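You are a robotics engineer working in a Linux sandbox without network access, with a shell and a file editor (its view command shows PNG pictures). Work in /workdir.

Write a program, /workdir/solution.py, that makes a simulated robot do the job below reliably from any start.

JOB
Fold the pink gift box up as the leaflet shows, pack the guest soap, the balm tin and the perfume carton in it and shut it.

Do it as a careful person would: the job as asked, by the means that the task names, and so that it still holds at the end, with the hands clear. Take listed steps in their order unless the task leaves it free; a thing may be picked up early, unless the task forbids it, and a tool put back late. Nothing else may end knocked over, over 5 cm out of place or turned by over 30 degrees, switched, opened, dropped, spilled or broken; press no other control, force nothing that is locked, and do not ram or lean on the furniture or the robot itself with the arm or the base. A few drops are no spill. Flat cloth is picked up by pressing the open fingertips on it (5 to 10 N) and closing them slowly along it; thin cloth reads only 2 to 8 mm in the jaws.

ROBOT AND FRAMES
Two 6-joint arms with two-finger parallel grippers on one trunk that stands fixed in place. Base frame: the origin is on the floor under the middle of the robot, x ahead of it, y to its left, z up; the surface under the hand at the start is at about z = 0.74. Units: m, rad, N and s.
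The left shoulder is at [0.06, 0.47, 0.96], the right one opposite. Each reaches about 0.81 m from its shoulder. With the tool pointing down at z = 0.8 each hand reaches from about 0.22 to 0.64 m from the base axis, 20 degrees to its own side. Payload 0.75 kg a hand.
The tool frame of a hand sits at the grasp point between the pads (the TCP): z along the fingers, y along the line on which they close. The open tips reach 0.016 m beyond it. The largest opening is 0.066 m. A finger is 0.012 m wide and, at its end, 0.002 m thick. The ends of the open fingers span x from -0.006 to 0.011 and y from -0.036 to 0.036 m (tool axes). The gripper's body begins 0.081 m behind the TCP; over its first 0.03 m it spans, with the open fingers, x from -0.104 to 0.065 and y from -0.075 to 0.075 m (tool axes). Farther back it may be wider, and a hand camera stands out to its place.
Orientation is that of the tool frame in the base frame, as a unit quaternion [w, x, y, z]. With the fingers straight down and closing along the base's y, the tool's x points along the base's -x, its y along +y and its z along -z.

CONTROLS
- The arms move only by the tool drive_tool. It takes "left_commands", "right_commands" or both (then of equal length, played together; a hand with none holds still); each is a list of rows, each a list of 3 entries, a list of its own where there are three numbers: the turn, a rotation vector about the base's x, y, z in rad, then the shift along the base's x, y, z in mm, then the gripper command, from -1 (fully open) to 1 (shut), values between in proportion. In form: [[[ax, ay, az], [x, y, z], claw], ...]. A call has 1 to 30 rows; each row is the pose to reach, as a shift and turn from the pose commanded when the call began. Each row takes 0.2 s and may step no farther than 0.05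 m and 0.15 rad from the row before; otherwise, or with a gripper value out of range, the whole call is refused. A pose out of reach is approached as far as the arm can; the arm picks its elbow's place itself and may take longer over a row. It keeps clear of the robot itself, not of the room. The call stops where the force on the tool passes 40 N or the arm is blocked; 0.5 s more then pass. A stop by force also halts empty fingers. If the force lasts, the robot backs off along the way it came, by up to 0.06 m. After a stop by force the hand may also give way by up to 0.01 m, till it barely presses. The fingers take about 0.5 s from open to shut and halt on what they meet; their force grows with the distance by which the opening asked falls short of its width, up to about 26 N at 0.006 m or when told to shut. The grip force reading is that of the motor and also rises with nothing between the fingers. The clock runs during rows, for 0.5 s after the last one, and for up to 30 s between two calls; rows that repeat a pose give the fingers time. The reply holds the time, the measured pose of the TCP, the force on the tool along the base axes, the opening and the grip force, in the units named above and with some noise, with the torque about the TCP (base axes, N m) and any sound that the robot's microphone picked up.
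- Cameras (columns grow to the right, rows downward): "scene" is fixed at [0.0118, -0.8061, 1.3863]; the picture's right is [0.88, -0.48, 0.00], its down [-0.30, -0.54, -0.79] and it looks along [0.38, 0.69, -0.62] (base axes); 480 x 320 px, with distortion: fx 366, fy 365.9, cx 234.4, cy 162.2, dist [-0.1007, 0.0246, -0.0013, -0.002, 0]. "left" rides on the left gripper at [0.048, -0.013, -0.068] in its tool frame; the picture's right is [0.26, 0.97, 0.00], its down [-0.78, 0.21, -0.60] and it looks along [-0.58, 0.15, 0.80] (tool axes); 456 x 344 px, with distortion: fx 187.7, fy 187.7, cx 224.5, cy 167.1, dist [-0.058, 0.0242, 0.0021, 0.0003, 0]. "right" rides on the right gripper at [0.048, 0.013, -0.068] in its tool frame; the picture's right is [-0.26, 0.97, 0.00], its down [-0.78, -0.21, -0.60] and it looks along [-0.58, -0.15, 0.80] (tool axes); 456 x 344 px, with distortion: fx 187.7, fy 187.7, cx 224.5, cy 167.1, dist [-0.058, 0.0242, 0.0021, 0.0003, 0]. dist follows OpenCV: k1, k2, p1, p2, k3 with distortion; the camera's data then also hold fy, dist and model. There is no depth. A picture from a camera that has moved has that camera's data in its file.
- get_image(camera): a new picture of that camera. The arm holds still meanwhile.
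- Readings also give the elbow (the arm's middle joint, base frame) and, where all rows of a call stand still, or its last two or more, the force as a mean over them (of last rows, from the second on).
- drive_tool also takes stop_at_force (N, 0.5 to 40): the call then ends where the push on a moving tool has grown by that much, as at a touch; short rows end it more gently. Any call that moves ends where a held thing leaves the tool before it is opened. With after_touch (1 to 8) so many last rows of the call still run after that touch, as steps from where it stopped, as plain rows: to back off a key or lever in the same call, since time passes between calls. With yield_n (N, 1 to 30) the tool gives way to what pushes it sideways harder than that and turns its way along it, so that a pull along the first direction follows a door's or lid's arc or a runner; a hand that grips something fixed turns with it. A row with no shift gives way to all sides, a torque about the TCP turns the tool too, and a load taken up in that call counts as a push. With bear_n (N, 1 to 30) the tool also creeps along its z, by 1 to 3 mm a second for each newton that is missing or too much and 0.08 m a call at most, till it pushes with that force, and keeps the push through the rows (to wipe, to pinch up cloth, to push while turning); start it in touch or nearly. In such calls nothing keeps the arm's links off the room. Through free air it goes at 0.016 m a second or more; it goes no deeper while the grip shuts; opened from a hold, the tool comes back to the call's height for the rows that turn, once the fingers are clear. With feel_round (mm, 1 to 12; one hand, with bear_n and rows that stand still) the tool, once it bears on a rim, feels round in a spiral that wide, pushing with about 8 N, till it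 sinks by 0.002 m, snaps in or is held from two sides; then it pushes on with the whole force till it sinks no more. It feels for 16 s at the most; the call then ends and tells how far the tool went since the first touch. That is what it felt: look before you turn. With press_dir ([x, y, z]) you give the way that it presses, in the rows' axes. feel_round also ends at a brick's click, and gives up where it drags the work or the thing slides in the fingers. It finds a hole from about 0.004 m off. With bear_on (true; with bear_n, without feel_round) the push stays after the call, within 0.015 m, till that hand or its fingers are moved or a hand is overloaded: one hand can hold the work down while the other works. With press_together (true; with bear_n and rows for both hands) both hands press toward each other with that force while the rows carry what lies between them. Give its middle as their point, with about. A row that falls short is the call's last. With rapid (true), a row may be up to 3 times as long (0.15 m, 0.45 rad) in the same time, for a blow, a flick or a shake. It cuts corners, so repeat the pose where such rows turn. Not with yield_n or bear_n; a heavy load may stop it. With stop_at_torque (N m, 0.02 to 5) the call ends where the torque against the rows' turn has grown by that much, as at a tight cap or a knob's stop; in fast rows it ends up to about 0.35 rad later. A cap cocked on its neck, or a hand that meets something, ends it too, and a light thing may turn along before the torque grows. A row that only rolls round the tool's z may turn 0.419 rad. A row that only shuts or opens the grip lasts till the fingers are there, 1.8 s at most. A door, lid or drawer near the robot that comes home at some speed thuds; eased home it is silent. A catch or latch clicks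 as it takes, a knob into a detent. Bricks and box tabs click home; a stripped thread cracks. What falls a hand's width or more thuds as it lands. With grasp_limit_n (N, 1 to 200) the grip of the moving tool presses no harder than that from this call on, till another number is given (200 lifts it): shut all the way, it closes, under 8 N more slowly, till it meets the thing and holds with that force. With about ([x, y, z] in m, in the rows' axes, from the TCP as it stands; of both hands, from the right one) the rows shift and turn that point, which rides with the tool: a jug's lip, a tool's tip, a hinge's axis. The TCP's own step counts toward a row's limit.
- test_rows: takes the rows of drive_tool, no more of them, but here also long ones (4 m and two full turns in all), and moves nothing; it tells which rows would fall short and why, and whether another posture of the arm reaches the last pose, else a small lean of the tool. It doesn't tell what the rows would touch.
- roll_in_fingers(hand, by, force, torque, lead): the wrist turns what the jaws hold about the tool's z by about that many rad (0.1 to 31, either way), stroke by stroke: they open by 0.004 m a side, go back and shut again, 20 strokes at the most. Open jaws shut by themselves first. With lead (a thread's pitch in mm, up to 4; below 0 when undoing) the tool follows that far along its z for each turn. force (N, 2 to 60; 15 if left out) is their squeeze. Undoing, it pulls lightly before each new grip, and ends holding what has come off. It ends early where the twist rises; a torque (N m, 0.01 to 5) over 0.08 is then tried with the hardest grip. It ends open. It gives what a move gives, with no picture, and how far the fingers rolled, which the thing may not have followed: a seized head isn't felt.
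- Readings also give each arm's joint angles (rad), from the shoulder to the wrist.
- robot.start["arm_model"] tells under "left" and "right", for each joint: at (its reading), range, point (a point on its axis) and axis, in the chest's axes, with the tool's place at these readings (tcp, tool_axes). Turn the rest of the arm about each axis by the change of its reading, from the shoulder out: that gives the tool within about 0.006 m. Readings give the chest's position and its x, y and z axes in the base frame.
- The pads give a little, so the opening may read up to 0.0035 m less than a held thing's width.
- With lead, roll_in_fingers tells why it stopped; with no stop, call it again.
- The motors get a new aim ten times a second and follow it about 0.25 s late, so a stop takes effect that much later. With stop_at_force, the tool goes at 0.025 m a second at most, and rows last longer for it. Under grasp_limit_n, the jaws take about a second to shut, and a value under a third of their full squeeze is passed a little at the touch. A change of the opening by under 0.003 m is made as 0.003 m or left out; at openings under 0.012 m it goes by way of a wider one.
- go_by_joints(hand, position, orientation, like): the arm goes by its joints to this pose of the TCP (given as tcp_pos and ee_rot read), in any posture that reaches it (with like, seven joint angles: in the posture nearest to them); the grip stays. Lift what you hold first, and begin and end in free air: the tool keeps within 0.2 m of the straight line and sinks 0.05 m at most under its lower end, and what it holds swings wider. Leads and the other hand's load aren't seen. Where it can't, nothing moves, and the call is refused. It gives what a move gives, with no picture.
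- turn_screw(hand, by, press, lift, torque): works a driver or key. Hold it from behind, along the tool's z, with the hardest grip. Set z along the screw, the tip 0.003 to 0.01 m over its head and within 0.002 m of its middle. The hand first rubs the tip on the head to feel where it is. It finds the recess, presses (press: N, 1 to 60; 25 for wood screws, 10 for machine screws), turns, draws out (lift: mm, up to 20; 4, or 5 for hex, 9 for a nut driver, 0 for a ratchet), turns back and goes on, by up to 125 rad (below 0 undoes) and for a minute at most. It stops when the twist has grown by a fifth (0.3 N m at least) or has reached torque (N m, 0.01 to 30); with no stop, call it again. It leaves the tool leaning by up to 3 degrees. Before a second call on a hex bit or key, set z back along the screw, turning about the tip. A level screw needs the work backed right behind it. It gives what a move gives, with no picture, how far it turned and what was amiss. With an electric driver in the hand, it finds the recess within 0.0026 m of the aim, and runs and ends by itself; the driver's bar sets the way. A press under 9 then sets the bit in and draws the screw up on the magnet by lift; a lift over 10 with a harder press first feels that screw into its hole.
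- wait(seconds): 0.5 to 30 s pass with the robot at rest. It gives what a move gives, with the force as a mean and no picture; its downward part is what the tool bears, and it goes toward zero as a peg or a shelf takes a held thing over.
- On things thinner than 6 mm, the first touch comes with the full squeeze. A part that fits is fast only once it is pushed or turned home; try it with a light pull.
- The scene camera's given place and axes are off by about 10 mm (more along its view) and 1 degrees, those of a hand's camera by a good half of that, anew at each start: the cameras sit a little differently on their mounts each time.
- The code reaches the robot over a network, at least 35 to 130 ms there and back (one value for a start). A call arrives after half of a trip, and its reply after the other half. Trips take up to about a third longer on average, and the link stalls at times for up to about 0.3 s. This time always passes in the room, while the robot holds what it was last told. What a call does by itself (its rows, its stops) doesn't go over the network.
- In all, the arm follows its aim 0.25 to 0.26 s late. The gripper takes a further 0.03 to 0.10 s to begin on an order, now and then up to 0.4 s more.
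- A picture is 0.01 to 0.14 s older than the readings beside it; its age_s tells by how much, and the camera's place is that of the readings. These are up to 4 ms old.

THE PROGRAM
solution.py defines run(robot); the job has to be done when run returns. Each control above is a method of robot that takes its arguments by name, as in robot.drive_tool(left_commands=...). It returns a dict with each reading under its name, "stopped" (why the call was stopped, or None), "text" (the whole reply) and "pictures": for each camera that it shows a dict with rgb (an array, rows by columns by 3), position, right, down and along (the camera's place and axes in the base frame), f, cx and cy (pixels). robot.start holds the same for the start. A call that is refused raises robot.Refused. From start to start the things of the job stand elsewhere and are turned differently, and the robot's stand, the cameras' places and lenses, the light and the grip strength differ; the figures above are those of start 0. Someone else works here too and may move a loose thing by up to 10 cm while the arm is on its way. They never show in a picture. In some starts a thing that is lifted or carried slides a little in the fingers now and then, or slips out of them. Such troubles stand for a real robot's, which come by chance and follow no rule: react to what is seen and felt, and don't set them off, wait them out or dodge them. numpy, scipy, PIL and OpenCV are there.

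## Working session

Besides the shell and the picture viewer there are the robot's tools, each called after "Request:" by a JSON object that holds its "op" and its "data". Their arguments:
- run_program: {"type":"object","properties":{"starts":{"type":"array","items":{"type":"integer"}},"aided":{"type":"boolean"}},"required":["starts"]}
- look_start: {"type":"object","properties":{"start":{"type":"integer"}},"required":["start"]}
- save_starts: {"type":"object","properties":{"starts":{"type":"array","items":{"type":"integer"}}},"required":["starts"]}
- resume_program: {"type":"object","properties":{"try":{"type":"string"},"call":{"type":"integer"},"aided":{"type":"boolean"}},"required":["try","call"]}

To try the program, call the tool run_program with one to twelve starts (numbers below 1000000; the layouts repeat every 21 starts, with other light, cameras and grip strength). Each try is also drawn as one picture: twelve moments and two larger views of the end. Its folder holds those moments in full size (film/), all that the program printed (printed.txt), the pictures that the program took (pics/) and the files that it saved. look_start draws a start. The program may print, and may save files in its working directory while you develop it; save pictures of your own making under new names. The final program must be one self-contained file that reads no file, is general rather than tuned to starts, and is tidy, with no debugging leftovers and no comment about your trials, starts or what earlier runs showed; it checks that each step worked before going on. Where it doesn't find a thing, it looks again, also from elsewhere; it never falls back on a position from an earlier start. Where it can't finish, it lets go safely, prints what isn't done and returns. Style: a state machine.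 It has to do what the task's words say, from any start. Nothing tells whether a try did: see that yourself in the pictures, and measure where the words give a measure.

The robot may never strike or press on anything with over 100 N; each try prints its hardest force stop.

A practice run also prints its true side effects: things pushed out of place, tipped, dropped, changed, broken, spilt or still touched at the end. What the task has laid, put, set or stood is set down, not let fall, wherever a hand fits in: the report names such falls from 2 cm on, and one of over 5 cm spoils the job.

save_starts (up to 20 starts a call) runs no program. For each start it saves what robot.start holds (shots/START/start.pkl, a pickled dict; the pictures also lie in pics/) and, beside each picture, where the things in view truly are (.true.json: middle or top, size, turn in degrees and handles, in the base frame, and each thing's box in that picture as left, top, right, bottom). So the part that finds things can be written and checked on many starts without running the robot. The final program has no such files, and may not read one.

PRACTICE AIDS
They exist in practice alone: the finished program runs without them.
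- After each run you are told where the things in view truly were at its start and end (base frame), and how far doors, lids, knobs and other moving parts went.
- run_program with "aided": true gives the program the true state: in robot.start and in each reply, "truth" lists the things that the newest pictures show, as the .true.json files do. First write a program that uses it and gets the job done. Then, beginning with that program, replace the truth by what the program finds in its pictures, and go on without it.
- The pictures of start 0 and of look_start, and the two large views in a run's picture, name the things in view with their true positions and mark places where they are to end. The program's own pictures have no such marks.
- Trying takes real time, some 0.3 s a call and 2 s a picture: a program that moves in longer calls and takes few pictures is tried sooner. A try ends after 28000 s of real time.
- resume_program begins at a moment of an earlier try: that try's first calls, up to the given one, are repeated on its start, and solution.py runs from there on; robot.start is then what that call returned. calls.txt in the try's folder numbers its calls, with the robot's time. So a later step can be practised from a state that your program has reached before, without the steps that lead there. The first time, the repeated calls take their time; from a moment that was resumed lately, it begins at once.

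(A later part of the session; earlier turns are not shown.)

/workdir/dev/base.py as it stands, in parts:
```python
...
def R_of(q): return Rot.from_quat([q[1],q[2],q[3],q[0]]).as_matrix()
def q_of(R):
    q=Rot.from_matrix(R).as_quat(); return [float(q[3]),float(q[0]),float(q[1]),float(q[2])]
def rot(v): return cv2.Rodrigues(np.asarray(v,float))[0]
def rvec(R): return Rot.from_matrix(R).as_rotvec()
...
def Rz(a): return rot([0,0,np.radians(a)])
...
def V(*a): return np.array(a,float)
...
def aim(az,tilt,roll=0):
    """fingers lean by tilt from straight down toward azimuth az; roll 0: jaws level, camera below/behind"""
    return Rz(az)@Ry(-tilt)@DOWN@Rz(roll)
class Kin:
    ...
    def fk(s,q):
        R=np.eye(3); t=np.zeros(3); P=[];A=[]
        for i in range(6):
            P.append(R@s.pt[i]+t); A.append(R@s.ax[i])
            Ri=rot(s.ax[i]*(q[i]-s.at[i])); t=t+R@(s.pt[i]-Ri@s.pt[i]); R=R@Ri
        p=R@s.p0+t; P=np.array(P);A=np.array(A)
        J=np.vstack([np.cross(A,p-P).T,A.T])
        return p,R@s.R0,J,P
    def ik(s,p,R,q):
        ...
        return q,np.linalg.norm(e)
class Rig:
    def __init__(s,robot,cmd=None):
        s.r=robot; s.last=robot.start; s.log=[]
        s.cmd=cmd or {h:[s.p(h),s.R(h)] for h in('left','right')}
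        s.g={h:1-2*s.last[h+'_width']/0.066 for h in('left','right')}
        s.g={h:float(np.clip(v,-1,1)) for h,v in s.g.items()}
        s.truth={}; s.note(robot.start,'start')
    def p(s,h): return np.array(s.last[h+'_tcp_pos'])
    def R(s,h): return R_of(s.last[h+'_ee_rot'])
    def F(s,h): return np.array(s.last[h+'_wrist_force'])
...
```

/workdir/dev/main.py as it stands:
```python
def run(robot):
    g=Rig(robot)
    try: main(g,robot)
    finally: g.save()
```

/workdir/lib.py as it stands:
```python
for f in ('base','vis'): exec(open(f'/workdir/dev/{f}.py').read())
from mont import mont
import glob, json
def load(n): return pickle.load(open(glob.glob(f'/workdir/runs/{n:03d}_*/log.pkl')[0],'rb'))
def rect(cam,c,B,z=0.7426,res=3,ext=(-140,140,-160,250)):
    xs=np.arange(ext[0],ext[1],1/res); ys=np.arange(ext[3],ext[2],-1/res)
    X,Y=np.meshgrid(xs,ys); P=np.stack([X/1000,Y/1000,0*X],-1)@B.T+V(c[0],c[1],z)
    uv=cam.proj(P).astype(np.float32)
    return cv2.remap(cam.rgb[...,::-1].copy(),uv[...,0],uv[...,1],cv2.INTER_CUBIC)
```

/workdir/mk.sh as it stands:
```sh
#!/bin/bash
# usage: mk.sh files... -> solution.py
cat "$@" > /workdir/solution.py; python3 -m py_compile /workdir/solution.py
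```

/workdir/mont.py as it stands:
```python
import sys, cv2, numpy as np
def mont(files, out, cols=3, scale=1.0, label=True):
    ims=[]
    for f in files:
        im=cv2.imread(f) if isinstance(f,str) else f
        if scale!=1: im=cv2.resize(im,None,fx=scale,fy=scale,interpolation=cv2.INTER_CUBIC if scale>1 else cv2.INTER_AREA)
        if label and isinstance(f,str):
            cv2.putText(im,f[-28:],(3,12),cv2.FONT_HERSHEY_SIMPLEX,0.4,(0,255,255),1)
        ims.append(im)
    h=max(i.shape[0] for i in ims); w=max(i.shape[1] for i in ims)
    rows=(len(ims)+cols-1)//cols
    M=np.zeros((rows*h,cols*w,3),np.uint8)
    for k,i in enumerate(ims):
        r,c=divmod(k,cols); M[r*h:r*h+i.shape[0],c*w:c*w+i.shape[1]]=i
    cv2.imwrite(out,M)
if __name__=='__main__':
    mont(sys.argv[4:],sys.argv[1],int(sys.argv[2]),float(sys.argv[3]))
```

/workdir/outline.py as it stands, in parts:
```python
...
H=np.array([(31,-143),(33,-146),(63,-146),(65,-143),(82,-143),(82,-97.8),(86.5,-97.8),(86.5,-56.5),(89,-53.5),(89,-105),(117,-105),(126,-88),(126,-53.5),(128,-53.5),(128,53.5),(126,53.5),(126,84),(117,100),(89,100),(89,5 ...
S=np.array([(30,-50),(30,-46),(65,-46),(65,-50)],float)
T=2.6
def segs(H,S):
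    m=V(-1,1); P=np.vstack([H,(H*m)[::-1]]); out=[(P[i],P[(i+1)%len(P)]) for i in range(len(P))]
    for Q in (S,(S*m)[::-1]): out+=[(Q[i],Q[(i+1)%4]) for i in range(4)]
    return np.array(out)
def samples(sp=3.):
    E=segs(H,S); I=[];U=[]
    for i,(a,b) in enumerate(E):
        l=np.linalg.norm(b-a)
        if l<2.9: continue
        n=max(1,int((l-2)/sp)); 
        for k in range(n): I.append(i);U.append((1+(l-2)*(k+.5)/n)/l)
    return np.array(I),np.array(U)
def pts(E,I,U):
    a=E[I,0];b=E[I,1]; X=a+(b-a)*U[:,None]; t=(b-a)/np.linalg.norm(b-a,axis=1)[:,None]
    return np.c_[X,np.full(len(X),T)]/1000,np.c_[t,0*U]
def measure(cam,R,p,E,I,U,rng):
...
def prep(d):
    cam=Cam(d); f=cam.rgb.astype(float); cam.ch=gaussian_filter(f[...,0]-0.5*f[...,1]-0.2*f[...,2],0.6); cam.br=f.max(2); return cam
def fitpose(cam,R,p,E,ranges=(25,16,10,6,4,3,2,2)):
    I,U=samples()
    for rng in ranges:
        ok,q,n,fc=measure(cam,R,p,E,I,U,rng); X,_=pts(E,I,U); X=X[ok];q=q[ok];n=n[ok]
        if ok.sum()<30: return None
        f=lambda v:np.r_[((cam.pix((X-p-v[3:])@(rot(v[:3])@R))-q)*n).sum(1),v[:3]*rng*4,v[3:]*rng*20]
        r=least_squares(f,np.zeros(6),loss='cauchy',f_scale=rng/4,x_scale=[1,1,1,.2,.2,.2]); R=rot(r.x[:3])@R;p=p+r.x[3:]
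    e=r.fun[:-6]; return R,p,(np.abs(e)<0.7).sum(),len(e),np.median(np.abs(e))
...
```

```bash
cd /workdir; python3 - <<'E'
from lib import *
np.set_printoptions(precision=1,suppress=True,linewidth=200)
ix=[0,1,3,4,5,6]
for st in (4,13,7):
    L=pickle.load(open(f'runs/010_start{st}/log.pkl','rb'))
    for h in('right','left'):
        rows=[];qp=None
        for k,l in enumerate([l for l in L if l.get('h')==h]):
            q=np.array(l['r'][h+'_joint angles'])[ix]
            if k%2: rows.append((np.sign(l['qc']-qp),(l['qc']-q)*1000))
            qp=l['qc']
        A=np.array(rows); out=[]
        for j in range(6):
            s=A[:,0,j]; y=A[:,1,j]
            out.append(f"[{y[s<0].mean():.0f}±{y[s<0].std():.1f} {y[s>0].mean():.0f}±{y[s>0].std():.1f}]")
        print(st,h,*out)
E
cat > ba.py <<'E'
from outline import *
import outline
ix=[0,1,3,4,5,6]
TR={4:(0.335,-0.02,-81.7),13:(0.314,-0.008,-85),7:(0.358,-0.003,-103)}
views=[]
for st in TR:
    L=pickle.load(open(f'runs/010_start{st}/log.pkl','rb')); c=V(*TR[st][:2],0.74);B=Rz(TR[st][2]); last=None; dR={};dp={}
    for l in L[1:]:
        if l['what']!='pic': prev=last; last=l; continue
        for h,d in l['r']['pictures'].items():
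            cam=prep(d); R=B.T@cam.R;p=B.T@(cam.p-c); best=None
            for R1,p1 in [(R,p)]+([(np.mean(dR[h],0),p)] if 0 else [])+([(R@rot(np.median(dR[h],0)),p)] if h in dR else []):
                o=fitpose(cam,R1,p1,segs(H,S))
                if o is not None and (best is None or o[2]>best[2]): best=o
            o=best
            if o is not None and o[2]>80 and o[2]>0.55*o[3]:
                dR.setdefault(h,[]).append(rvec(R.T@o[0])); views.append(dict(cam=cam,R=o[0],p=o[1],h=h,st=st,c=c,B=B,go=last,prev=prev))
print(len(views))
# alternate: per-view pose, then per-vertex offsets
for it in range(4):
    E=segs(outline.H,outline.S); I,U=samples(2.); obs=[]
    for v in views:
        o=fitpose(v['cam'],v['R'],v['p'],E,(2,2))
        if o is None: continue
        v['R'],v['p']=o[:2]; v['q']=o[2:]
        ok,q,n,fc=measure(v['cam'],v['R'],v['p'],E,I,U,3); obs.append((v,I[ok],U[ok],q[ok],n[ok],fc[ok]))
    x0=np.r_[outline.H.ravel(),outline.S.ravel(),0,0,0]
    def res(x):
        E=segs(x[:64].reshape(-1,2),x[64:72].reshape(-1,2)); out=[]
        for v,I,U,q,n,fc in obs:
            X,_=pts(E,I,U); X[:,2]+=np.where(fc,x[72],0)/1000
            out.append(((v['cam'].pix((X-v['p'])@v['R'])-q)*n).sum(1)+np.where(fc,x[73],x[74]*0))
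        return np.r_[np.concatenate(out),(x-x0)*0.5,(x[[26,28,63]]-[128,128,232.5])*100]
    r=least_squares(res,x0,loss='cauchy',f_scale=0.5,max_nfev=8)
    outline.H[:]=r.x[:64].reshape(-1,2); outline.S[:]=r.x[64:72].reshape(-1,2)
    print(it,np.median(np.abs(r.fun)),r.x[72:])
print(np.round(outline.H,1).tolist(),np.round(outline.S,1).tolist())
for v in views: v['cam'].ch=v['cam'].br=None; v['cam']=None
pickle.dump(views,open('views.pkl','wb'))
E
time python3 ba.py
```

```text
4 right [-3±1.6 4±2.1] [-32±3.2 -5±2.7] [-15±4.3 -2±3.1] [-4±4.2 11±6.4] [-5±3.4 5±2.7] [-5±11.3 3±5.2]
4 left [-0±1.9 2±3.6] [-34±4.7 -5±1.8] [-17±5.1 1±2.2] [-5±3.9 5±7.4] [-6±3.3 4±4.9] [-3±6.3 8±6.7]
13 right [-2±2.0 3±3.5] [-32±4.8 -6±2.6] [-16±5.1 1±5.5] [-5±5.3 6±3.8] [-5±6.3 4±2.8] [-6±8.1 5±3.0]
13 left [-3±2.3 2±2.6] [-34±3.9 -5±3.7] [-18±2.9 3±3.9] [-3±2.8 3±5.4] [-7±4.3 4±2.5] [-2±5.0 5±6.2]
7 right [-3±1.4 3±1.4] [-37±3.5 -6±1.2] [-14±4.8 0±3.5] [-1±3.0 2±6.9] [-5±4.0 3±4.7] [-7±4.4 4±4.7]
7 left [-3±1.8 3±1.3] [-35±3.9 -3±0.6] [-15±4.2 0±3.1] [-4±2.9 5±3.3] [-6±4.6 3±2.8] [-2±3.6 3±2.2]
171
0 0.23462918819285633 [-0.1444 -0.0428  0.    ]
1 0.1820760568592434 [-0.1372 -0.0725  0.    ]
2 0.1553872274454463 [-0.1263 -0.0657  0.    ]
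3 0.14063945688628335 [-0.1075 -0.0632  0.    ]
[[29.9, -142.4], [31.9, -145.4], [63.1, -145.5], [65.0, -142.6], [81.1, -142.4], [84.2, -96.8], [87.9, -97.5], [87.5, -54.8], [90.2, -48.2], [90.3, -105.4], [115.8, -105.4], [125.9, -84.7], [125.9, -53.4], [127.8, -51.2], [127.6, 57.6], [125.7, 53.1], [125.6, 82.5], [115.6, 102.3], [89.9, 102.4], [90.0, 53.1], [86.7, 55.7], [86.6, 98.5], [83.3, 98.8], [82.3, 103.3], [95.4, 109.7], [106.4, 123.6], [115.0, 140.4], [114.9, 181.4], [83.2, 193.7], [82.3, 200.0], [77.2, 201.0], [65.5, 233.0]] [[29.0, -50.8], [29.5, -46.3], [66.1, -46.3], [65.9, -50.8]]
real	1m42.620s
user	1m48.068s
sys	0m4.275s
```

```bash
cd /workdir
cat > hid.py <<'E'
from lib import *
from scipy.optimize import least_squares
np.set_printoptions(precision=1,suppress=True,linewidth=200)
ix=[0,1,3,4,5,6]
views=pickle.load(open('views.pkl','rb'))
MOUNT={}
for st in (4,13,7):
    L0=pickle.load(open(f'shots/{st}/start.pkl','rb'))
    for h in('right','left'):
        K=Kin(L0['arm_model'][h],V(0,0,0.96)); d=L0['pictures'][h]; cam=Cam(d); Rt=R_of(L0[h+'_ee_rot']); mR=Rt.T@cam.R; mp=Rt.T@(cam.p-L0[h+'_tcp_pos'])
        vs=[v for v in views if v['st']==st and v['h']==h]; D=[]
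        for v in vs:
            q=np.array(v['go']['r'][h+'_joint angles'])[ix]; qp=np.array(v['prev']['r'][h+'_joint angles'])[ix]
            p,R,J,P=K.fk(q); r=lambda X,j: np.cross(X-P[j],V(0,0,-1))@J[3:,j]
            com=p+R@V(-0.008,0,-0.13)
            G=V(0,r(P[2],1)*0.6+r(P[4],1)*0.8+r(com,1),r(P[4],2)*0.8+r(com,2),r(com,3),r(com,4),r(com,5))
            D.append((q,np.sign(q-qp),G,v['B']@v['R'],v['B']@v['p']+v['c']))
        def res(x,mode):
            out=[]
            for q,s,G,Rc,pc in D:
                dq=x[:6].copy()
                if mode&1: dq+=x[12:18]*s
                if mode&2: dq+=x[18:24]*np.tanh(G/0.004)+x[24:30]*G*5
                p,R,_,_=K.fk(q+dq); Rm=R@rot(x[6:9])@mR; pm=p+R@(mp+x[9:12])
                tip=lambda R_,p_:p_+R_@mR.T@(V(0,0,0.016)-mp)
                out.append(np.r_[np.degrees(rvec(Rc@Rm.T))*2,(tip(Rc,pc)-tip(Rm,pm))*1000])
            return np.r_[np.ravel(out),x*10]
        print(st,h,len(D),'raw rms',np.sqrt((res(np.zeros(30),0)[:-30].reshape(-1,6)**2).mean(0)))
        for mode in (0,1,2,3):
            r=least_squares(res,np.zeros(30),args=(mode,),loss='soft_l1',x_scale=0.01); e=r.fun[:-30].reshape(-1,6)
            print('  ',mode,'mad',np.median(np.abs(e),0)*1.48,'off',np.degrees(r.x[:6]),'mount',np.degrees(r.x[6:9]),r.x[9:12]*1000,*( ['dir',np.degrees(r.x[12:18])] if mode==3 else []),*(['grav',np.degrees(r.x[18:24]),np.degrees(r.x[24:30])] if mode==3 else []))
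E
python3 hid.py
```

```text
4 right 28 raw rms [ 6.   5.4 10.6  5.3  3.7  2.8]
   0 mad [0.5 0.3 0.2 0.5 0.7 1. ] off [-1.4 -0.4  0.6  4.1 -0.8  0.9] mount [ 0.1 -0.6  0.9] [-1.3 -2.7  4. ]
   1 mad [0.4 0.3 0.3 0.4 0.7 0.9] off [-1.4 -0.4  0.6  4.1 -0.8  0.9] mount [ 0.1 -0.6  0.9] [-1.2 -2.7  3.7]
   2 mad [0.5 0.4 0.3 0.6 0.6 1.1] off [-1.4  0.1 -0.   4.1 -0.9  0.9] mount [ 0.1 -0.6  0.9] [-1.3 -2.6  3.5]
   3 mad [0.5 0.4 0.3 0.4 0.6 0.8] off [-1.4  0.2 -0.1  4.1 -0.9  0.9] mount [ 0.1 -0.6  0.9] [-1.3 -2.6  3.3] dir [0.  0.  0.  0.  0.1 0.1] grav [ 0.   0.2 -0.1 -0.   0.1  0.1] [ 0.  -0.1  0.3 -0.2 -0.4  0. ]
4 left 28 raw rms [0.8 2.3 1.9 3.  2.7 4.1]
   0 mad [0.5 0.3 0.2 0.7 0.6 0.8] off [ 0.3  0.1 -0.1 -0.7 -0.3 -0.2] mount [-0.6 -0.2  0.2] [-2.7 -2.2 -4.4]
   1 mad [0.4 0.3 0.1 0.6 0.5 0.8] off [ 0.3  0.2 -0.1 -0.7 -0.3 -0.2] mount [-0.6 -0.3  0.2] [-2.7 -2.2 -4.4]
   2 mad [0.5 0.3 0.2 0.6 0.6 0.7] off [ 0.3  0.3 -0.5 -0.8 -0.3 -0.2] mount [-0.5 -0.2  0.2] [-2.7 -2.3 -4.8]
   3 mad [0.5 0.4 0.2 0.5 0.5 0.6] off [ 0.3  0.3 -0.6 -0.8 -0.2 -0.2] mount [-0.5 -0.2  0.2] [-2.7 -2.3 -4.9] dir [-0.   0.   0.  -0.1 -0.   0. ] grav [ 0.   0.3 -0.6 -0.1 -0.2  0.1] [ 0.  -0.1  0.5 -0.4  0.1  0. ]
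13 right 28 raw rms [6.4 1.7 1.3 7.7 8.4 8.8]
   0 mad [0.8 0.5 0.4 1.  1.1 1.1] off [-0.4  1.6 -1.3 -2.3  2.5  0.5] mount [-0.   0.1  0.5] [-1.2 -0.9  0.5]
   1 mad [0.7 0.5 0.4 1.3 1.3 1. ] off [-0.4  1.6 -1.3 -2.3  2.5  0.5] mount [-0.   0.1  0.5] [-1.2 -0.9  0.3]
   2 mad [0.6 0.5 0.3 1.1 0.9 0.8] off [-0.4  1.4 -1.  -2.3  2.6  0.5] mount [0.  0.1 0.5] [-1.1 -0.8 -0.5]
   3 mad [0.6 0.5 0.2 1.1 1.  0.6] off [-0.4  1.4 -1.  -2.3  2.5  0.5] mount [0.  0.1 0.5] [-1.1 -0.9 -0.7] dir [-0.   0.   0.  -0.   0.1  0. ] grav [-0.   1.4 -1.  -0.  -0.2  0.2] [-0.  -0.2  0.3 -1.6  0.3  0. ]
13 left 28 raw rms [4.3 4.9 8.4 7.3 5.5 5.1]
   0 mad [0.5 0.3 0.3 0.7 0.5 1. ] off [ 1.1  0.6 -0.9 -4.1  1.  -0.3] mount [-0.1 -0.6  0.3] [ 4.4  8.7 -5.1]
   1 mad [0.6 0.3 0.3 0.6 0.7 0.9] off [ 1.1  0.7 -1.  -4.1  0.9 -0.3] mount [-0.1 -0.6  0.3] [ 4.4  8.7 -5.7]
   2 mad [0.6 0.3 0.3 0.7 0.5 0.9] off [ 1.1  0.7 -0.6 -4.2  1.  -0.3] mount [-0.1 -0.5  0.3] [ 4.4  8.5 -5.7]
   3 mad [0.6 0.3 0.3 0.7 0.5 0.9] off [ 1.1  0.7 -0.7 -4.2  0.9 -0.3] mount [-0.1 -0.6  0.3] [ 4.4  8.5 -6. ] dir [-0. -0.  0.  0.  0.  0.] grav [-0.   0.7 -0.7 -0.1 -0.1  0.1] [-0.  -0.1  0.1 -0.7  0.9 -0. ]
7 right 28 raw rms [2.6 6.  9.5 6.5 4.9 1.5]
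   0 mad [0.6 0.4 0.4 0.9 0.6 1. ] off [-1.   0.1 -0.5  1.8  1.3  1.7] mount [-0.6 -0.2  1.7] [-4.6 -3.2  2.6]
   1 mad [0.6 0.5 0.4 0.8 0.4 0.9] off [-1.   0.1 -0.4  1.8  1.4  1.7] mount [-0.6 -0.2  1.7] [-4.6 -3.1  2.8]
   2 mad [0.5 0.5 0.4 0.9 0.5 0.8] off [-1.   0.3 -0.3  1.9  1.1  1.7] mount [-0.6 -0.3  1.7] [-4.6 -3.1  2.3]
   3 mad [0.6 0.4 0.4 0.9 0.6 0.6] off [-1.   0.3 -0.1  1.9  1.1  1.6] mount [-0.6 -0.3  1.7] [-4.5 -3.1  2.3] dir [-0.  -0.  -0.1 -0.1 -0.  -0.1] grav [ 0.   0.3 -0.1  0.   0.4 -0. ] [-0.  -0.1 -0.1 -1.  -1.1  0. ]
7 left 28 raw rms [2.  3.9 2.9 5.6 5.6 9.2]
   0 mad [0.4 0.3 0.3 1.1 1.  1.1] off [-0.6  1.4 -1.4 -0.3  1.7  0.7] mount [ 0.7 -0.3 -0.7] [3.4 1.8 3. ]
   1 mad [0.5 0.4 0.3 0.8 1.  1.1] off [-0.6  1.3 -1.4 -0.3  1.8  0.7] mount [ 0.7 -0.3 -0.7] [3.4 1.8 3.5]
   2 mad [0.5 0.6 0.2 0.8 1.  1. ] off [-0.6  1.2 -1.2 -0.4  1.8  0.7] mount [ 0.7 -0.2 -0.7] [3.5 1.8 1.6]
   3 mad [0.3 0.6 0.3 0.6 1.2 0.8] off [-0.6  1.2 -1.1 -0.3  1.8  0.7] mount [ 0.7 -0.2 -0.7] [3.5 1.7 1.9] dir [-0.  -0.  -0.1 -0.1 -0.1  0. ] grav [ 0.   1.2 -1.1 -0.2 -0.   0.2] [ 0.  -0.2  0.4 -1.7 -2.1 -0.1]
```

```bash
cd /workdir
python3 - <<'E'
s=open('/workdir/hid.py').read()
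s=s.replace("for mode in (0,1,2,3):","for mode in (0,):").replace("            print('  ',mode","            MOUNT.setdefault(st,{})[h]=(r.x[:6],rot(r.x[6:9])@mR,mp+r.x[9:12]); pickle.dump(MOUNT[st],open(f'cal{st}.pkl','wb'))\n            0 and print('  ',mode")
exec(s)
E
python3 - <<'E'
s=open('/workdir/dev/base.py').read()
open('/workdir/dev/base0.py','w').write(s)
open('/workdir/dev/base.py','w').write(s[:s.index('class Rig')])
E
cat > dev/rig.py <<'E'
IX=[0,1,3,4,5,6]
LAG=np.array([[-3,-33,-16,-4,-5,-4],[3,-4.5,0,5,4,4]])/1000
class Arm:
    def __init__(s,name,st):
        s.name=name; s.kin=Kin(st['arm_model'][name],V(0,0,0.96)); s.off=np.zeros(6)
        s.read(st); s.cmd=(np.array(st[name+'_tcp_pos']),R_of(st[name+'_ee_rot'])); s.qd=s.q.copy(); s.lag=np.zeros(6)
        s.g=float(np.clip(1-2*s.w/0.066,-1,1))
    def read(s,r):
        if s.name+'_tcp_pos' not in r: return
        q=np.array(r[s.name+'_joint angles'])[IX]; s.q=q
        s.w=r[s.name+'_width']; s.F=np.array(r.get(s.name+'_mean force',r[s.name+'_wrist_force'])); s.meas=(np.array(r[s.name+'_tcp_pos']),R_of(r[s.name+'_ee_rot']))
    def pose(s): return s.kin.fk(s.q+s.off)[:2]
    def goal(s): return s.kin.fk(s.qd+s.off)[:2]
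    def plan(s,way,step,turn):
        p0,R0=s.goal(); g=s.g; q=s.qd+s.off; out=[]
        for w in way:
            p=p0 if w[0] is None else np.asarray(w[0],float); R=R0 if w[1] is None else w[1]; g=w[2] if len(w)>2 else g
            rv=rvec(R@R0.T); n=int(max(np.linalg.norm(p-p0)/step,np.linalg.norm(rv)/turn))+1
            for k in range(1,n+1):
                q,e=s.kin.ik(p0+(p-p0)*k/n,rot(rv*k/n)@R0,q)
                if e>2e-3: raise Exception(f'{s.name} unreachable {p} {e} {q}')
                out.append((q-s.off,g))
            p0,R0=p,R
        return out
class Rig:
    def __init__(s,robot):
        s.r=robot; s.last=robot.start; s.log=[]; s.truth={}
        s.arm={h:Arm(h,robot.start) for h in('left','right')}; s.L=s.arm['left']; s.R=s.arm['right']
        s.note(robot.start,'start')
    def note(s,r,what,**k):
        s.last={**s.last,**r}
        for a in s.arm.values(): a.read(r)
        for t in r.get('truth') or []: s.truth[t['name'].replace('pink gift box ','')]=t
        s.log.append(dict(what=what,r=r,q={h:a.q.copy() for h,a in s.arm.items()},qd={h:a.qd.copy() for h,a in s.arm.items()},w={h:a.w for h,a in s.arm.items()},truth=dict(s.truth),**k))
    def save(s): pickle.dump(s.log,open('log.pkl','wb'))
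    def pic(s,c):
        r=s.r.get_image(camera=c); s.note(r,'pic'); return r['pictures'][c]
    def jump(s,h,p,R,like=None):
        a=s.arm[h]; q,e=a.kin.ik(p,R,a.q if like is None else like); assert e<1e-3
        q=q-a.off; p,R=a.kin.fk(q)[:2]
        r=s.r.go_by_joints(hand=h,position=p.tolist(),orientation=q_of(R),like=np.insert(q,2,0).tolist()); a.cmd=(p,R); a.qd=q; a.lag=np.zeros(6); s.note(r,'jump')
    def send(s,rows,opt={}):
        n=max(len(v) for v in rows.values())
        for h in rows: rows[h]+=[rows[h][-1]]*(n-len(rows[h]))
        for i in range(0,n,30):
            kw={}
            for h,v in rows.items():
                a=s.arm[h]; p0,R0=a.cmd; kw[h+'_commands']=[]
                for q,g in v[i:i+30]:
                    d=q-a.qd; a.lag=np.where(d>3e-4,LAG[1],np.where(d<-3e-4,LAG[0],a.lag)); a.qd=q; a.g=g
                    p,R=a.kin.fk(q+a.lag)[:2]; a.cmd=(p,R)
                    kw[h+'_commands'].append([rvec(R@R0.T).tolist(),((p-p0)*1000).tolist(),float(g)])
            r=s.r.drive_tool(**kw,**opt); s.note(r,'go',opt=opt)
            bad=[k for k in r if 'out of reach' in k]
            if r['stopped'] or bad:
                print('  !!',r['stopped'],[(k[:5],r[k]) for k in bad])
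                for h in rows:
                    a=s.arm[h]
                    if r['stopped'] or any(k.startswith(h) for k in bad): a.cmd=a.meas; a.qd=a.q.copy(); a.lag=np.zeros(6)
                return False
        return True
    def go(s,step=0.028,turn=0.1,opt={},**ways):
        return s.send({h:s.arm[h].plan(w if isinstance(w,list) else [w],step,turn) for h,w in ways.items()},opt)
    def show(s,tag,*hs,tip=V(0,0,0.016),frame=None):
        c,B,_=frame or s.box(); o=f'{tag:7s}'
        for h in hs:
            a=s.arm[h]; p,R=a.pose(); pd,Rd=a.goal(); f=lambda v:' '.join(f'{x:.1f}' for x in v)
            o+=f" {h[0]} tip[{f(B.T@(p+R@tip-c)*1000)}] err[{f(B.T@(p+R@tip-pd-Rd@tip)*1000)}] F[{f(B.T@a.F)}] w{a.w*1000:.1f}"
        print(o,'|',s.angles())
    def angles(s):
        ab=lambda n:''.join(w[0] for w in n.split()).upper() if ' ' in n else n
        b=s.truth['pink gift box']
        return f"({b['centre'][0]*1000:.0f},{b['centre'][1]*1000:.0f},{b['centre'][2]*1000-740:.0f}) {b['yaw']:.0f} t{b.get('tilt')} "+' '.join(f"{ab(n)}={t['now']:.0f}" for n,t in sorted(s.truth.items()) if 'now' in t and abs(t['now'])>=1)
    def box(s):
        b=s.truth['pink gift box']; return V(b['centre'][0],b['centre'][1],0.74),Rz(b['yaw']),b['yaw']
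def setup(g,st):
    for h,v in pickle.load(open(f'/workdir/cal{st}.pkl','rb')).items(): g.arm[h].off=v[0]; g.arm[h].mount=v[1:]
    g.jump('left',V(0.25,0.36,1.02),aim(-30,10)); g.jump('right',V(0.25,-0.36,1.02),aim(30,10)); g.pic('scene')
def claw(w): return 1-2*w/66.
E
cat > dev/e6.py <<'E'
def main(g,robot):
    setup(g,4); c,B,yaw=g.box()
    P=lambda x,y,z:c+B@V(x,y,z)/1000
    RL=aim(-60,30); RR=aim(yaw+180,10,90); w=30
    tR=V(0,(w/2000+0.001)*np.sign(-RR[2,1]),0.016); tL=V(0.006,0,0.016)
    L=lambda *p:(P(*p)-RL@tL,RL,1); R=lambda *p:(P(*p)-RR@tR,RR,claw(w))
    g.go(left=L(-55,0,40),right=R(136,0,40)); g.show('above','left',tip=tL); g.show('above','right',tip=tR)
    for z in (8,4,1,-3,-7,-11):
        g.go(left=L(-55,0,z),step=0.008); g.show('z%d'%z,'left',tip=tL)
    c,B,yaw=g.box()
    for z in (8,4,2,0,-2):
        g.go(right=R(134,0,z),step=0.008); g.show('z%d'%z,'right',tip=tR)
    for x in (131,128,125,122,119):
        g.go(right=R(x,0,-2),step=0.002); g.show('x%d'%x,'right',tip=tR)
    g.pic('right')
    for a in (0,10,20,30,45,60,75,90):
        r=33
        g.go(right=R(86.5+r*np.cos(np.radians(a)),0,r*np.sin(np.radians(a))),step=0.003); g.show('a%d'%a,'right',tip=tR)
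    g.pic('right'); g.pic('left'); g.pic('scene')
    g.go(right=R(110,0,60)); g.show('off')
    for k in range(3): g.note(robot.wait(seconds=3),'wait'); g.show('wait')
E
./mk.sh dev/base.py dev/rig.py dev/e6.py dev/main.py
```

```text
4 right 28 raw rms [ 6.   5.4 10.6  5.3  3.7  2.8]
4 left 28 raw rms [0.8 2.3 1.9 3.  2.7 4.1]
13 right 28 raw rms [6.4 1.7 1.3 7.7 8.4 8.8]
13 left 28 raw rms [4.3 4.9 8.4 7.3 5.5 5.1]
7 right 28 raw rms [2.6 6.  9.5 6.5 4.9 1.5]
7 left 28 raw rms [2.  3.9 2.9 5.6 5.6 9.2]
```

Request:
{"op": "run_program", "data": {"starts": [4], "aided": true}}

```text
start 4: the program ran to its end; ended at 43 s after 36 calls; force stops 0; side effects: gb box is still touched; picture: runs/011_start4/film.png
truly, at the start (base frame, m): pink gift box middle [0.335, -0.02, 0.741], turned -82.0 degrees; guest soap middle [0.371, 0.145, 0.749], turned 83.0 degrees; pink gift box inside top [0.337, -0.02, 0.743], turned -82.0 degrees; balm tin middle [0.466, 0.21, 0.749], turned -129.0 degrees; perfume carton middle [0.295, -0.228, 0.75], turned -50.0 degrees; pink gift box right side middle [0.351, -0.126, 0.741], turned to 0.0 degrees (shut 90.0, open 0.0); pink gift box right back ear middle [0.427, -0.114, 0.741], turned to 0.0 degrees (shut 90.0, open 0.0); pink gift box right front ear middle [0.273, -0.137, 0.741], turned to -0.0 degrees (shut 90.0, open 0.0); pink gift box right lid wing middle [0.5, -0.093, 0.741], turned to 0.0 degrees (shut 90.0, open 0.0); pink gift box back wall middle [0.412, -0.009, 0.741], turned to -0.0 degrees (shut 90.0, open 0.0); pink gift box front wall middle [0.259, -0.031, 0.741], turned to -0.0 degrees (shut 90.0, open 0.0); pink gift box left back ear middle [0.395, 0.097, 0.741], turned to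 0.0 degrees (shut 90.0, open 0.0); pink gift box lid middle [0.483, 0.002, 0.741], turned to -0.0 degrees (shut 90.0, open 0.0); pink gift box wall top middle [0.235, -0.035, 0.741], turned to -0.0 degrees (shut 90.0, open 0.0); pink gift box left side middle [0.32, 0.086, 0.741], turned to 0.0 degrees (shut 90.0, open 0.0); pink gift box inner wall middle [0.212, -0.038, 0.741], turned to 0.0 degrees (shut 90.0, open 0.0)
truly, at the end (base frame, m): pink gift box middle [0.341, -0.029, 0.741], turned -81.0 degrees; guest soap middle [0.371, 0.145, 0.749], turned 83.0 degrees; pink gift box inside top [0.343, -0.029, 0.743], turned -81.0 degrees; balm tin middle [0.466, 0.21, 0.749], turned -129.0 degrees; perfume carton middle [0.295, -0.228, 0.75], turned -50.0 degrees; pink gift box left side middle [0.325, 0.077, 0.742], turned to 0.0 degrees (shut 90.0, open 0.0); pink gift box right side middle [0.357, -0.135, 0.742], turned to 0.0 degrees (shut 90.0, open 0.0); pink gift box left front ear middle [0.247, 0.065, 0.742], turned to 0.0 degrees (shut 90.0, open 0.0); pink gift box front wall middle [0.265, -0.041, 0.742], turned to 0.0 degrees (shut 90.0, open 0.0); pink gift box left back ear middle [0.401, 0.088, 0.742], turned to 0.0 degrees (shut 90.0, open 0.0); pink gift box back wall middle [0.418, -0.018, 0.742], turned to 0.0 degrees (shut 90.0, open 0.0); pink gift box right front ear middle [0.279, -0.147, 0.742], turned to 0.0 degrees (shut 90.0, open 0.0); pink gift box right back ear middle [0.433, -0.124, 0.742], turned to 0.0 degrees (shut 90.0, open 0.0); pink gift box wall top middle [0.241, -0.044, 0.742], turned to -0.0 degrees (shut 90.0, open 0.0); pink gift box inner wall middle [0.218, -0.048, 0.742], turned to -0.0 degrees (shut 90.0,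 open 0.0); pink gift box left lid wing middle [0.477, 0.089, 0.742], turned to 0.0 degrees (shut 90.0, open 0.0)
truly, parts that move: pink gift box right side turns from 90 (shut) to 0 (open) degrees: 0 at the start, 0 to 8.5 on the way, 0 at the end; pink gift box right back ear turns from 90 (shut) to 0 (open) degrees: 0 at the start, 0 to 0 on the way, 0 at the end; pink gift box right front ear turns from 90 (shut) to 0 (open) degrees: -0 at the start, -0 to -0 on the way, 0 at the end; pink gift box right lid wing turns from 90 (shut) to 0 (open) degrees: 0 at the start, 0 to 0 on the way, 0 at the end; pink gift box back wall turns from 90 (shut) to 0 (open) degrees: -0 at the start, -0 to -0 on the way, 0 at the end; pink gift box front wall turns from 90 (shut) to 0 (open) degrees: -0 at the start, -0 to -0 on the way, 0 at the end; pink gift box left back ear turns from 90 (shut) to 0 (open) degrees: 0 at the start, 0 to 0 on the way, 0 at the end; pink gift box lid turns from 90 (shut) to 0 (open) degrees: -0 at the start, -0 to -0 on the way, -0 at the end
F[-6.0 -2.9 2.5] w0.0 | (335,-20,1) -82 t0 
above   r tip[135.3 -0.1 40.9] err[-0.7 -0.1 0.9] F[5.0 -5.5 1.8] w30.0 | (335,-20,1) -82 t0 
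z8      l tip[-54.3 -0.4 8.9] err[0.7 -0.4 0.9] F[-5.3 -1.0 3.7] w0.0 | (335,-20,1) -82 t0 
z4      l tip[-54.2 -0.4 5.1] err[0.8 -0.4 1.1] F[-6.4 -4.3 4.1] w0.0 | (335,-20,1) -82 t0 
z1      l tip[-54.5 0.7 4.8] err[2.7 0.4 3.8] F[-7.8 -3.5 9.2] w0.0 | (336,-22,1) -81 t0 
z-3     l tip[-54.0 -0.7 4.7] err[5.3 1.7 7.7] F[-9.2 -4.4 15.2] w0.0 | (338,-24,1) -82 t0 
z-7     l tip[-53.3 -0.2 5.6] err[8.2 2.9 12.6] F[-10.9 -5.4 18.6] w0.0 | (339,-26,1) -82 t0 
z-11    l tip[-53.9 -0.2 5.1] err[9.7 3.6 16.1] F[-12.2 -5.7 21.2] w0.0 | (340,-28,1) -82 t0 
z8      r tip[134.8 -1.0 7.9] err[0.8 -1.0 -0.1] F[-0.7 0.1 2.9] w30.0 | (340,-28,1) -82 t0 
z4      r tip[134.8 -0.7 4.5] err[0.8 -0.7 0.5] F[-0.0 -0.1 2.9] w30.0 | (340,-28,1) -82 t0 
z2      r tip[135.0 -1.1 2.0] err[1.0 -1.1 0.0] F[0.9 -0.8 3.7] w30.0 | (340,-28,1) -82 t0 
z0      r tip[135.1 -1.1 0.8] err[1.1 -1.1 0.8] F[1.1 -1.4 6.2] w30.0 | (340,-28,1) -82 t0 
z-2     r tip[134.1 -0.9 0.8] err[1.1 -1.1 2.8] F[3.0 -4.0 10.1] w30.2 | (340,-29,1) -82 t0 
x131    r tip[133.7 -0.7 1.1] err[3.7 -0.8 3.1] F[12.8 -14.2 13.6] w30.9 | (340,-29,1) -82 t0 
x128    r tip[133.7 -0.8 0.8] err[6.7 -0.9 2.8] F[14.7 -15.1 18.1] w31.3 | (340,-29,1) -82 t0 
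x125    r tip[133.3 -0.4 0.8] err[9.3 -0.6 2.8] F[14.7 -15.1 17.7] w31.3 | (340,-29,1) -82 t0 
x122    r tip[131.2 0.5 1.1] err[10.2 0.4 3.1] F[16.1 -15.9 17.5] w31.5 | (340,-29,1) -82 t0 
x119    r tip[130.0 1.1 0.4] err[12.0 1.0 2.4] F[15.7 -15.4 18.7] w31.5 | (340,-29,1) -82 t0 
a0      r tip[128.0 -0.2 0.3] err[9.6 0.7 0.3] F[0.3 3.2 -1.9] w30.7 | (341,-29,1) -82 t0 
a10     r tip[128.1 -2.1 1.3] err[10.2 0.8 -4.4] F[5.4 -1.9 -7.6] w30.9 | (341,-29,1) -81 t0 RS=2
a20     r tip[127.0 -0.8 7.3] err[10.6 2.1 -4.0] F[5.2 -1.5 -8.7] w30.9 | (341,-29,1) -81 t0 RS=8
a30     r tip[113.4 -2.2 17.6] err[-0.5 0.6 1.1] F[0.1 -0.1 -5.3] w30.0 | (341,-29,1) -81 t0 
a45     r tip[108.1 -2.3 24.0] err[-0.5 0.5 0.7] F[-0.3 0.0 -5.3] w30.0 | (341,-29,1) -81 t0 
a60     r tip[102.6 -1.8 29.4] err[0.7 0.9 0.8] F[0.0 -0.4 -7.1] w30.0 | (341,-29,1) -81 t0 
a75     r tip[94.9 -2.2 31.5] err[1.0 0.3 -0.3] F[4.3 -7.1 1.8] w30.0 | (341,-29,1) -81 t0 
a90     r tip[85.8 -2.6 33.1] err[0.4 -0.3 0.1] F[5.8 -5.9 0.7] w30.0 | (341,-29,1) -81 t0 
off     | (341,-29,1) -81 t0 
wait    | (341,-29,1) -81 t0 
wait    | (341,-29,1) -81 t0 
wait    | (341,-29,1) -81 t0
```

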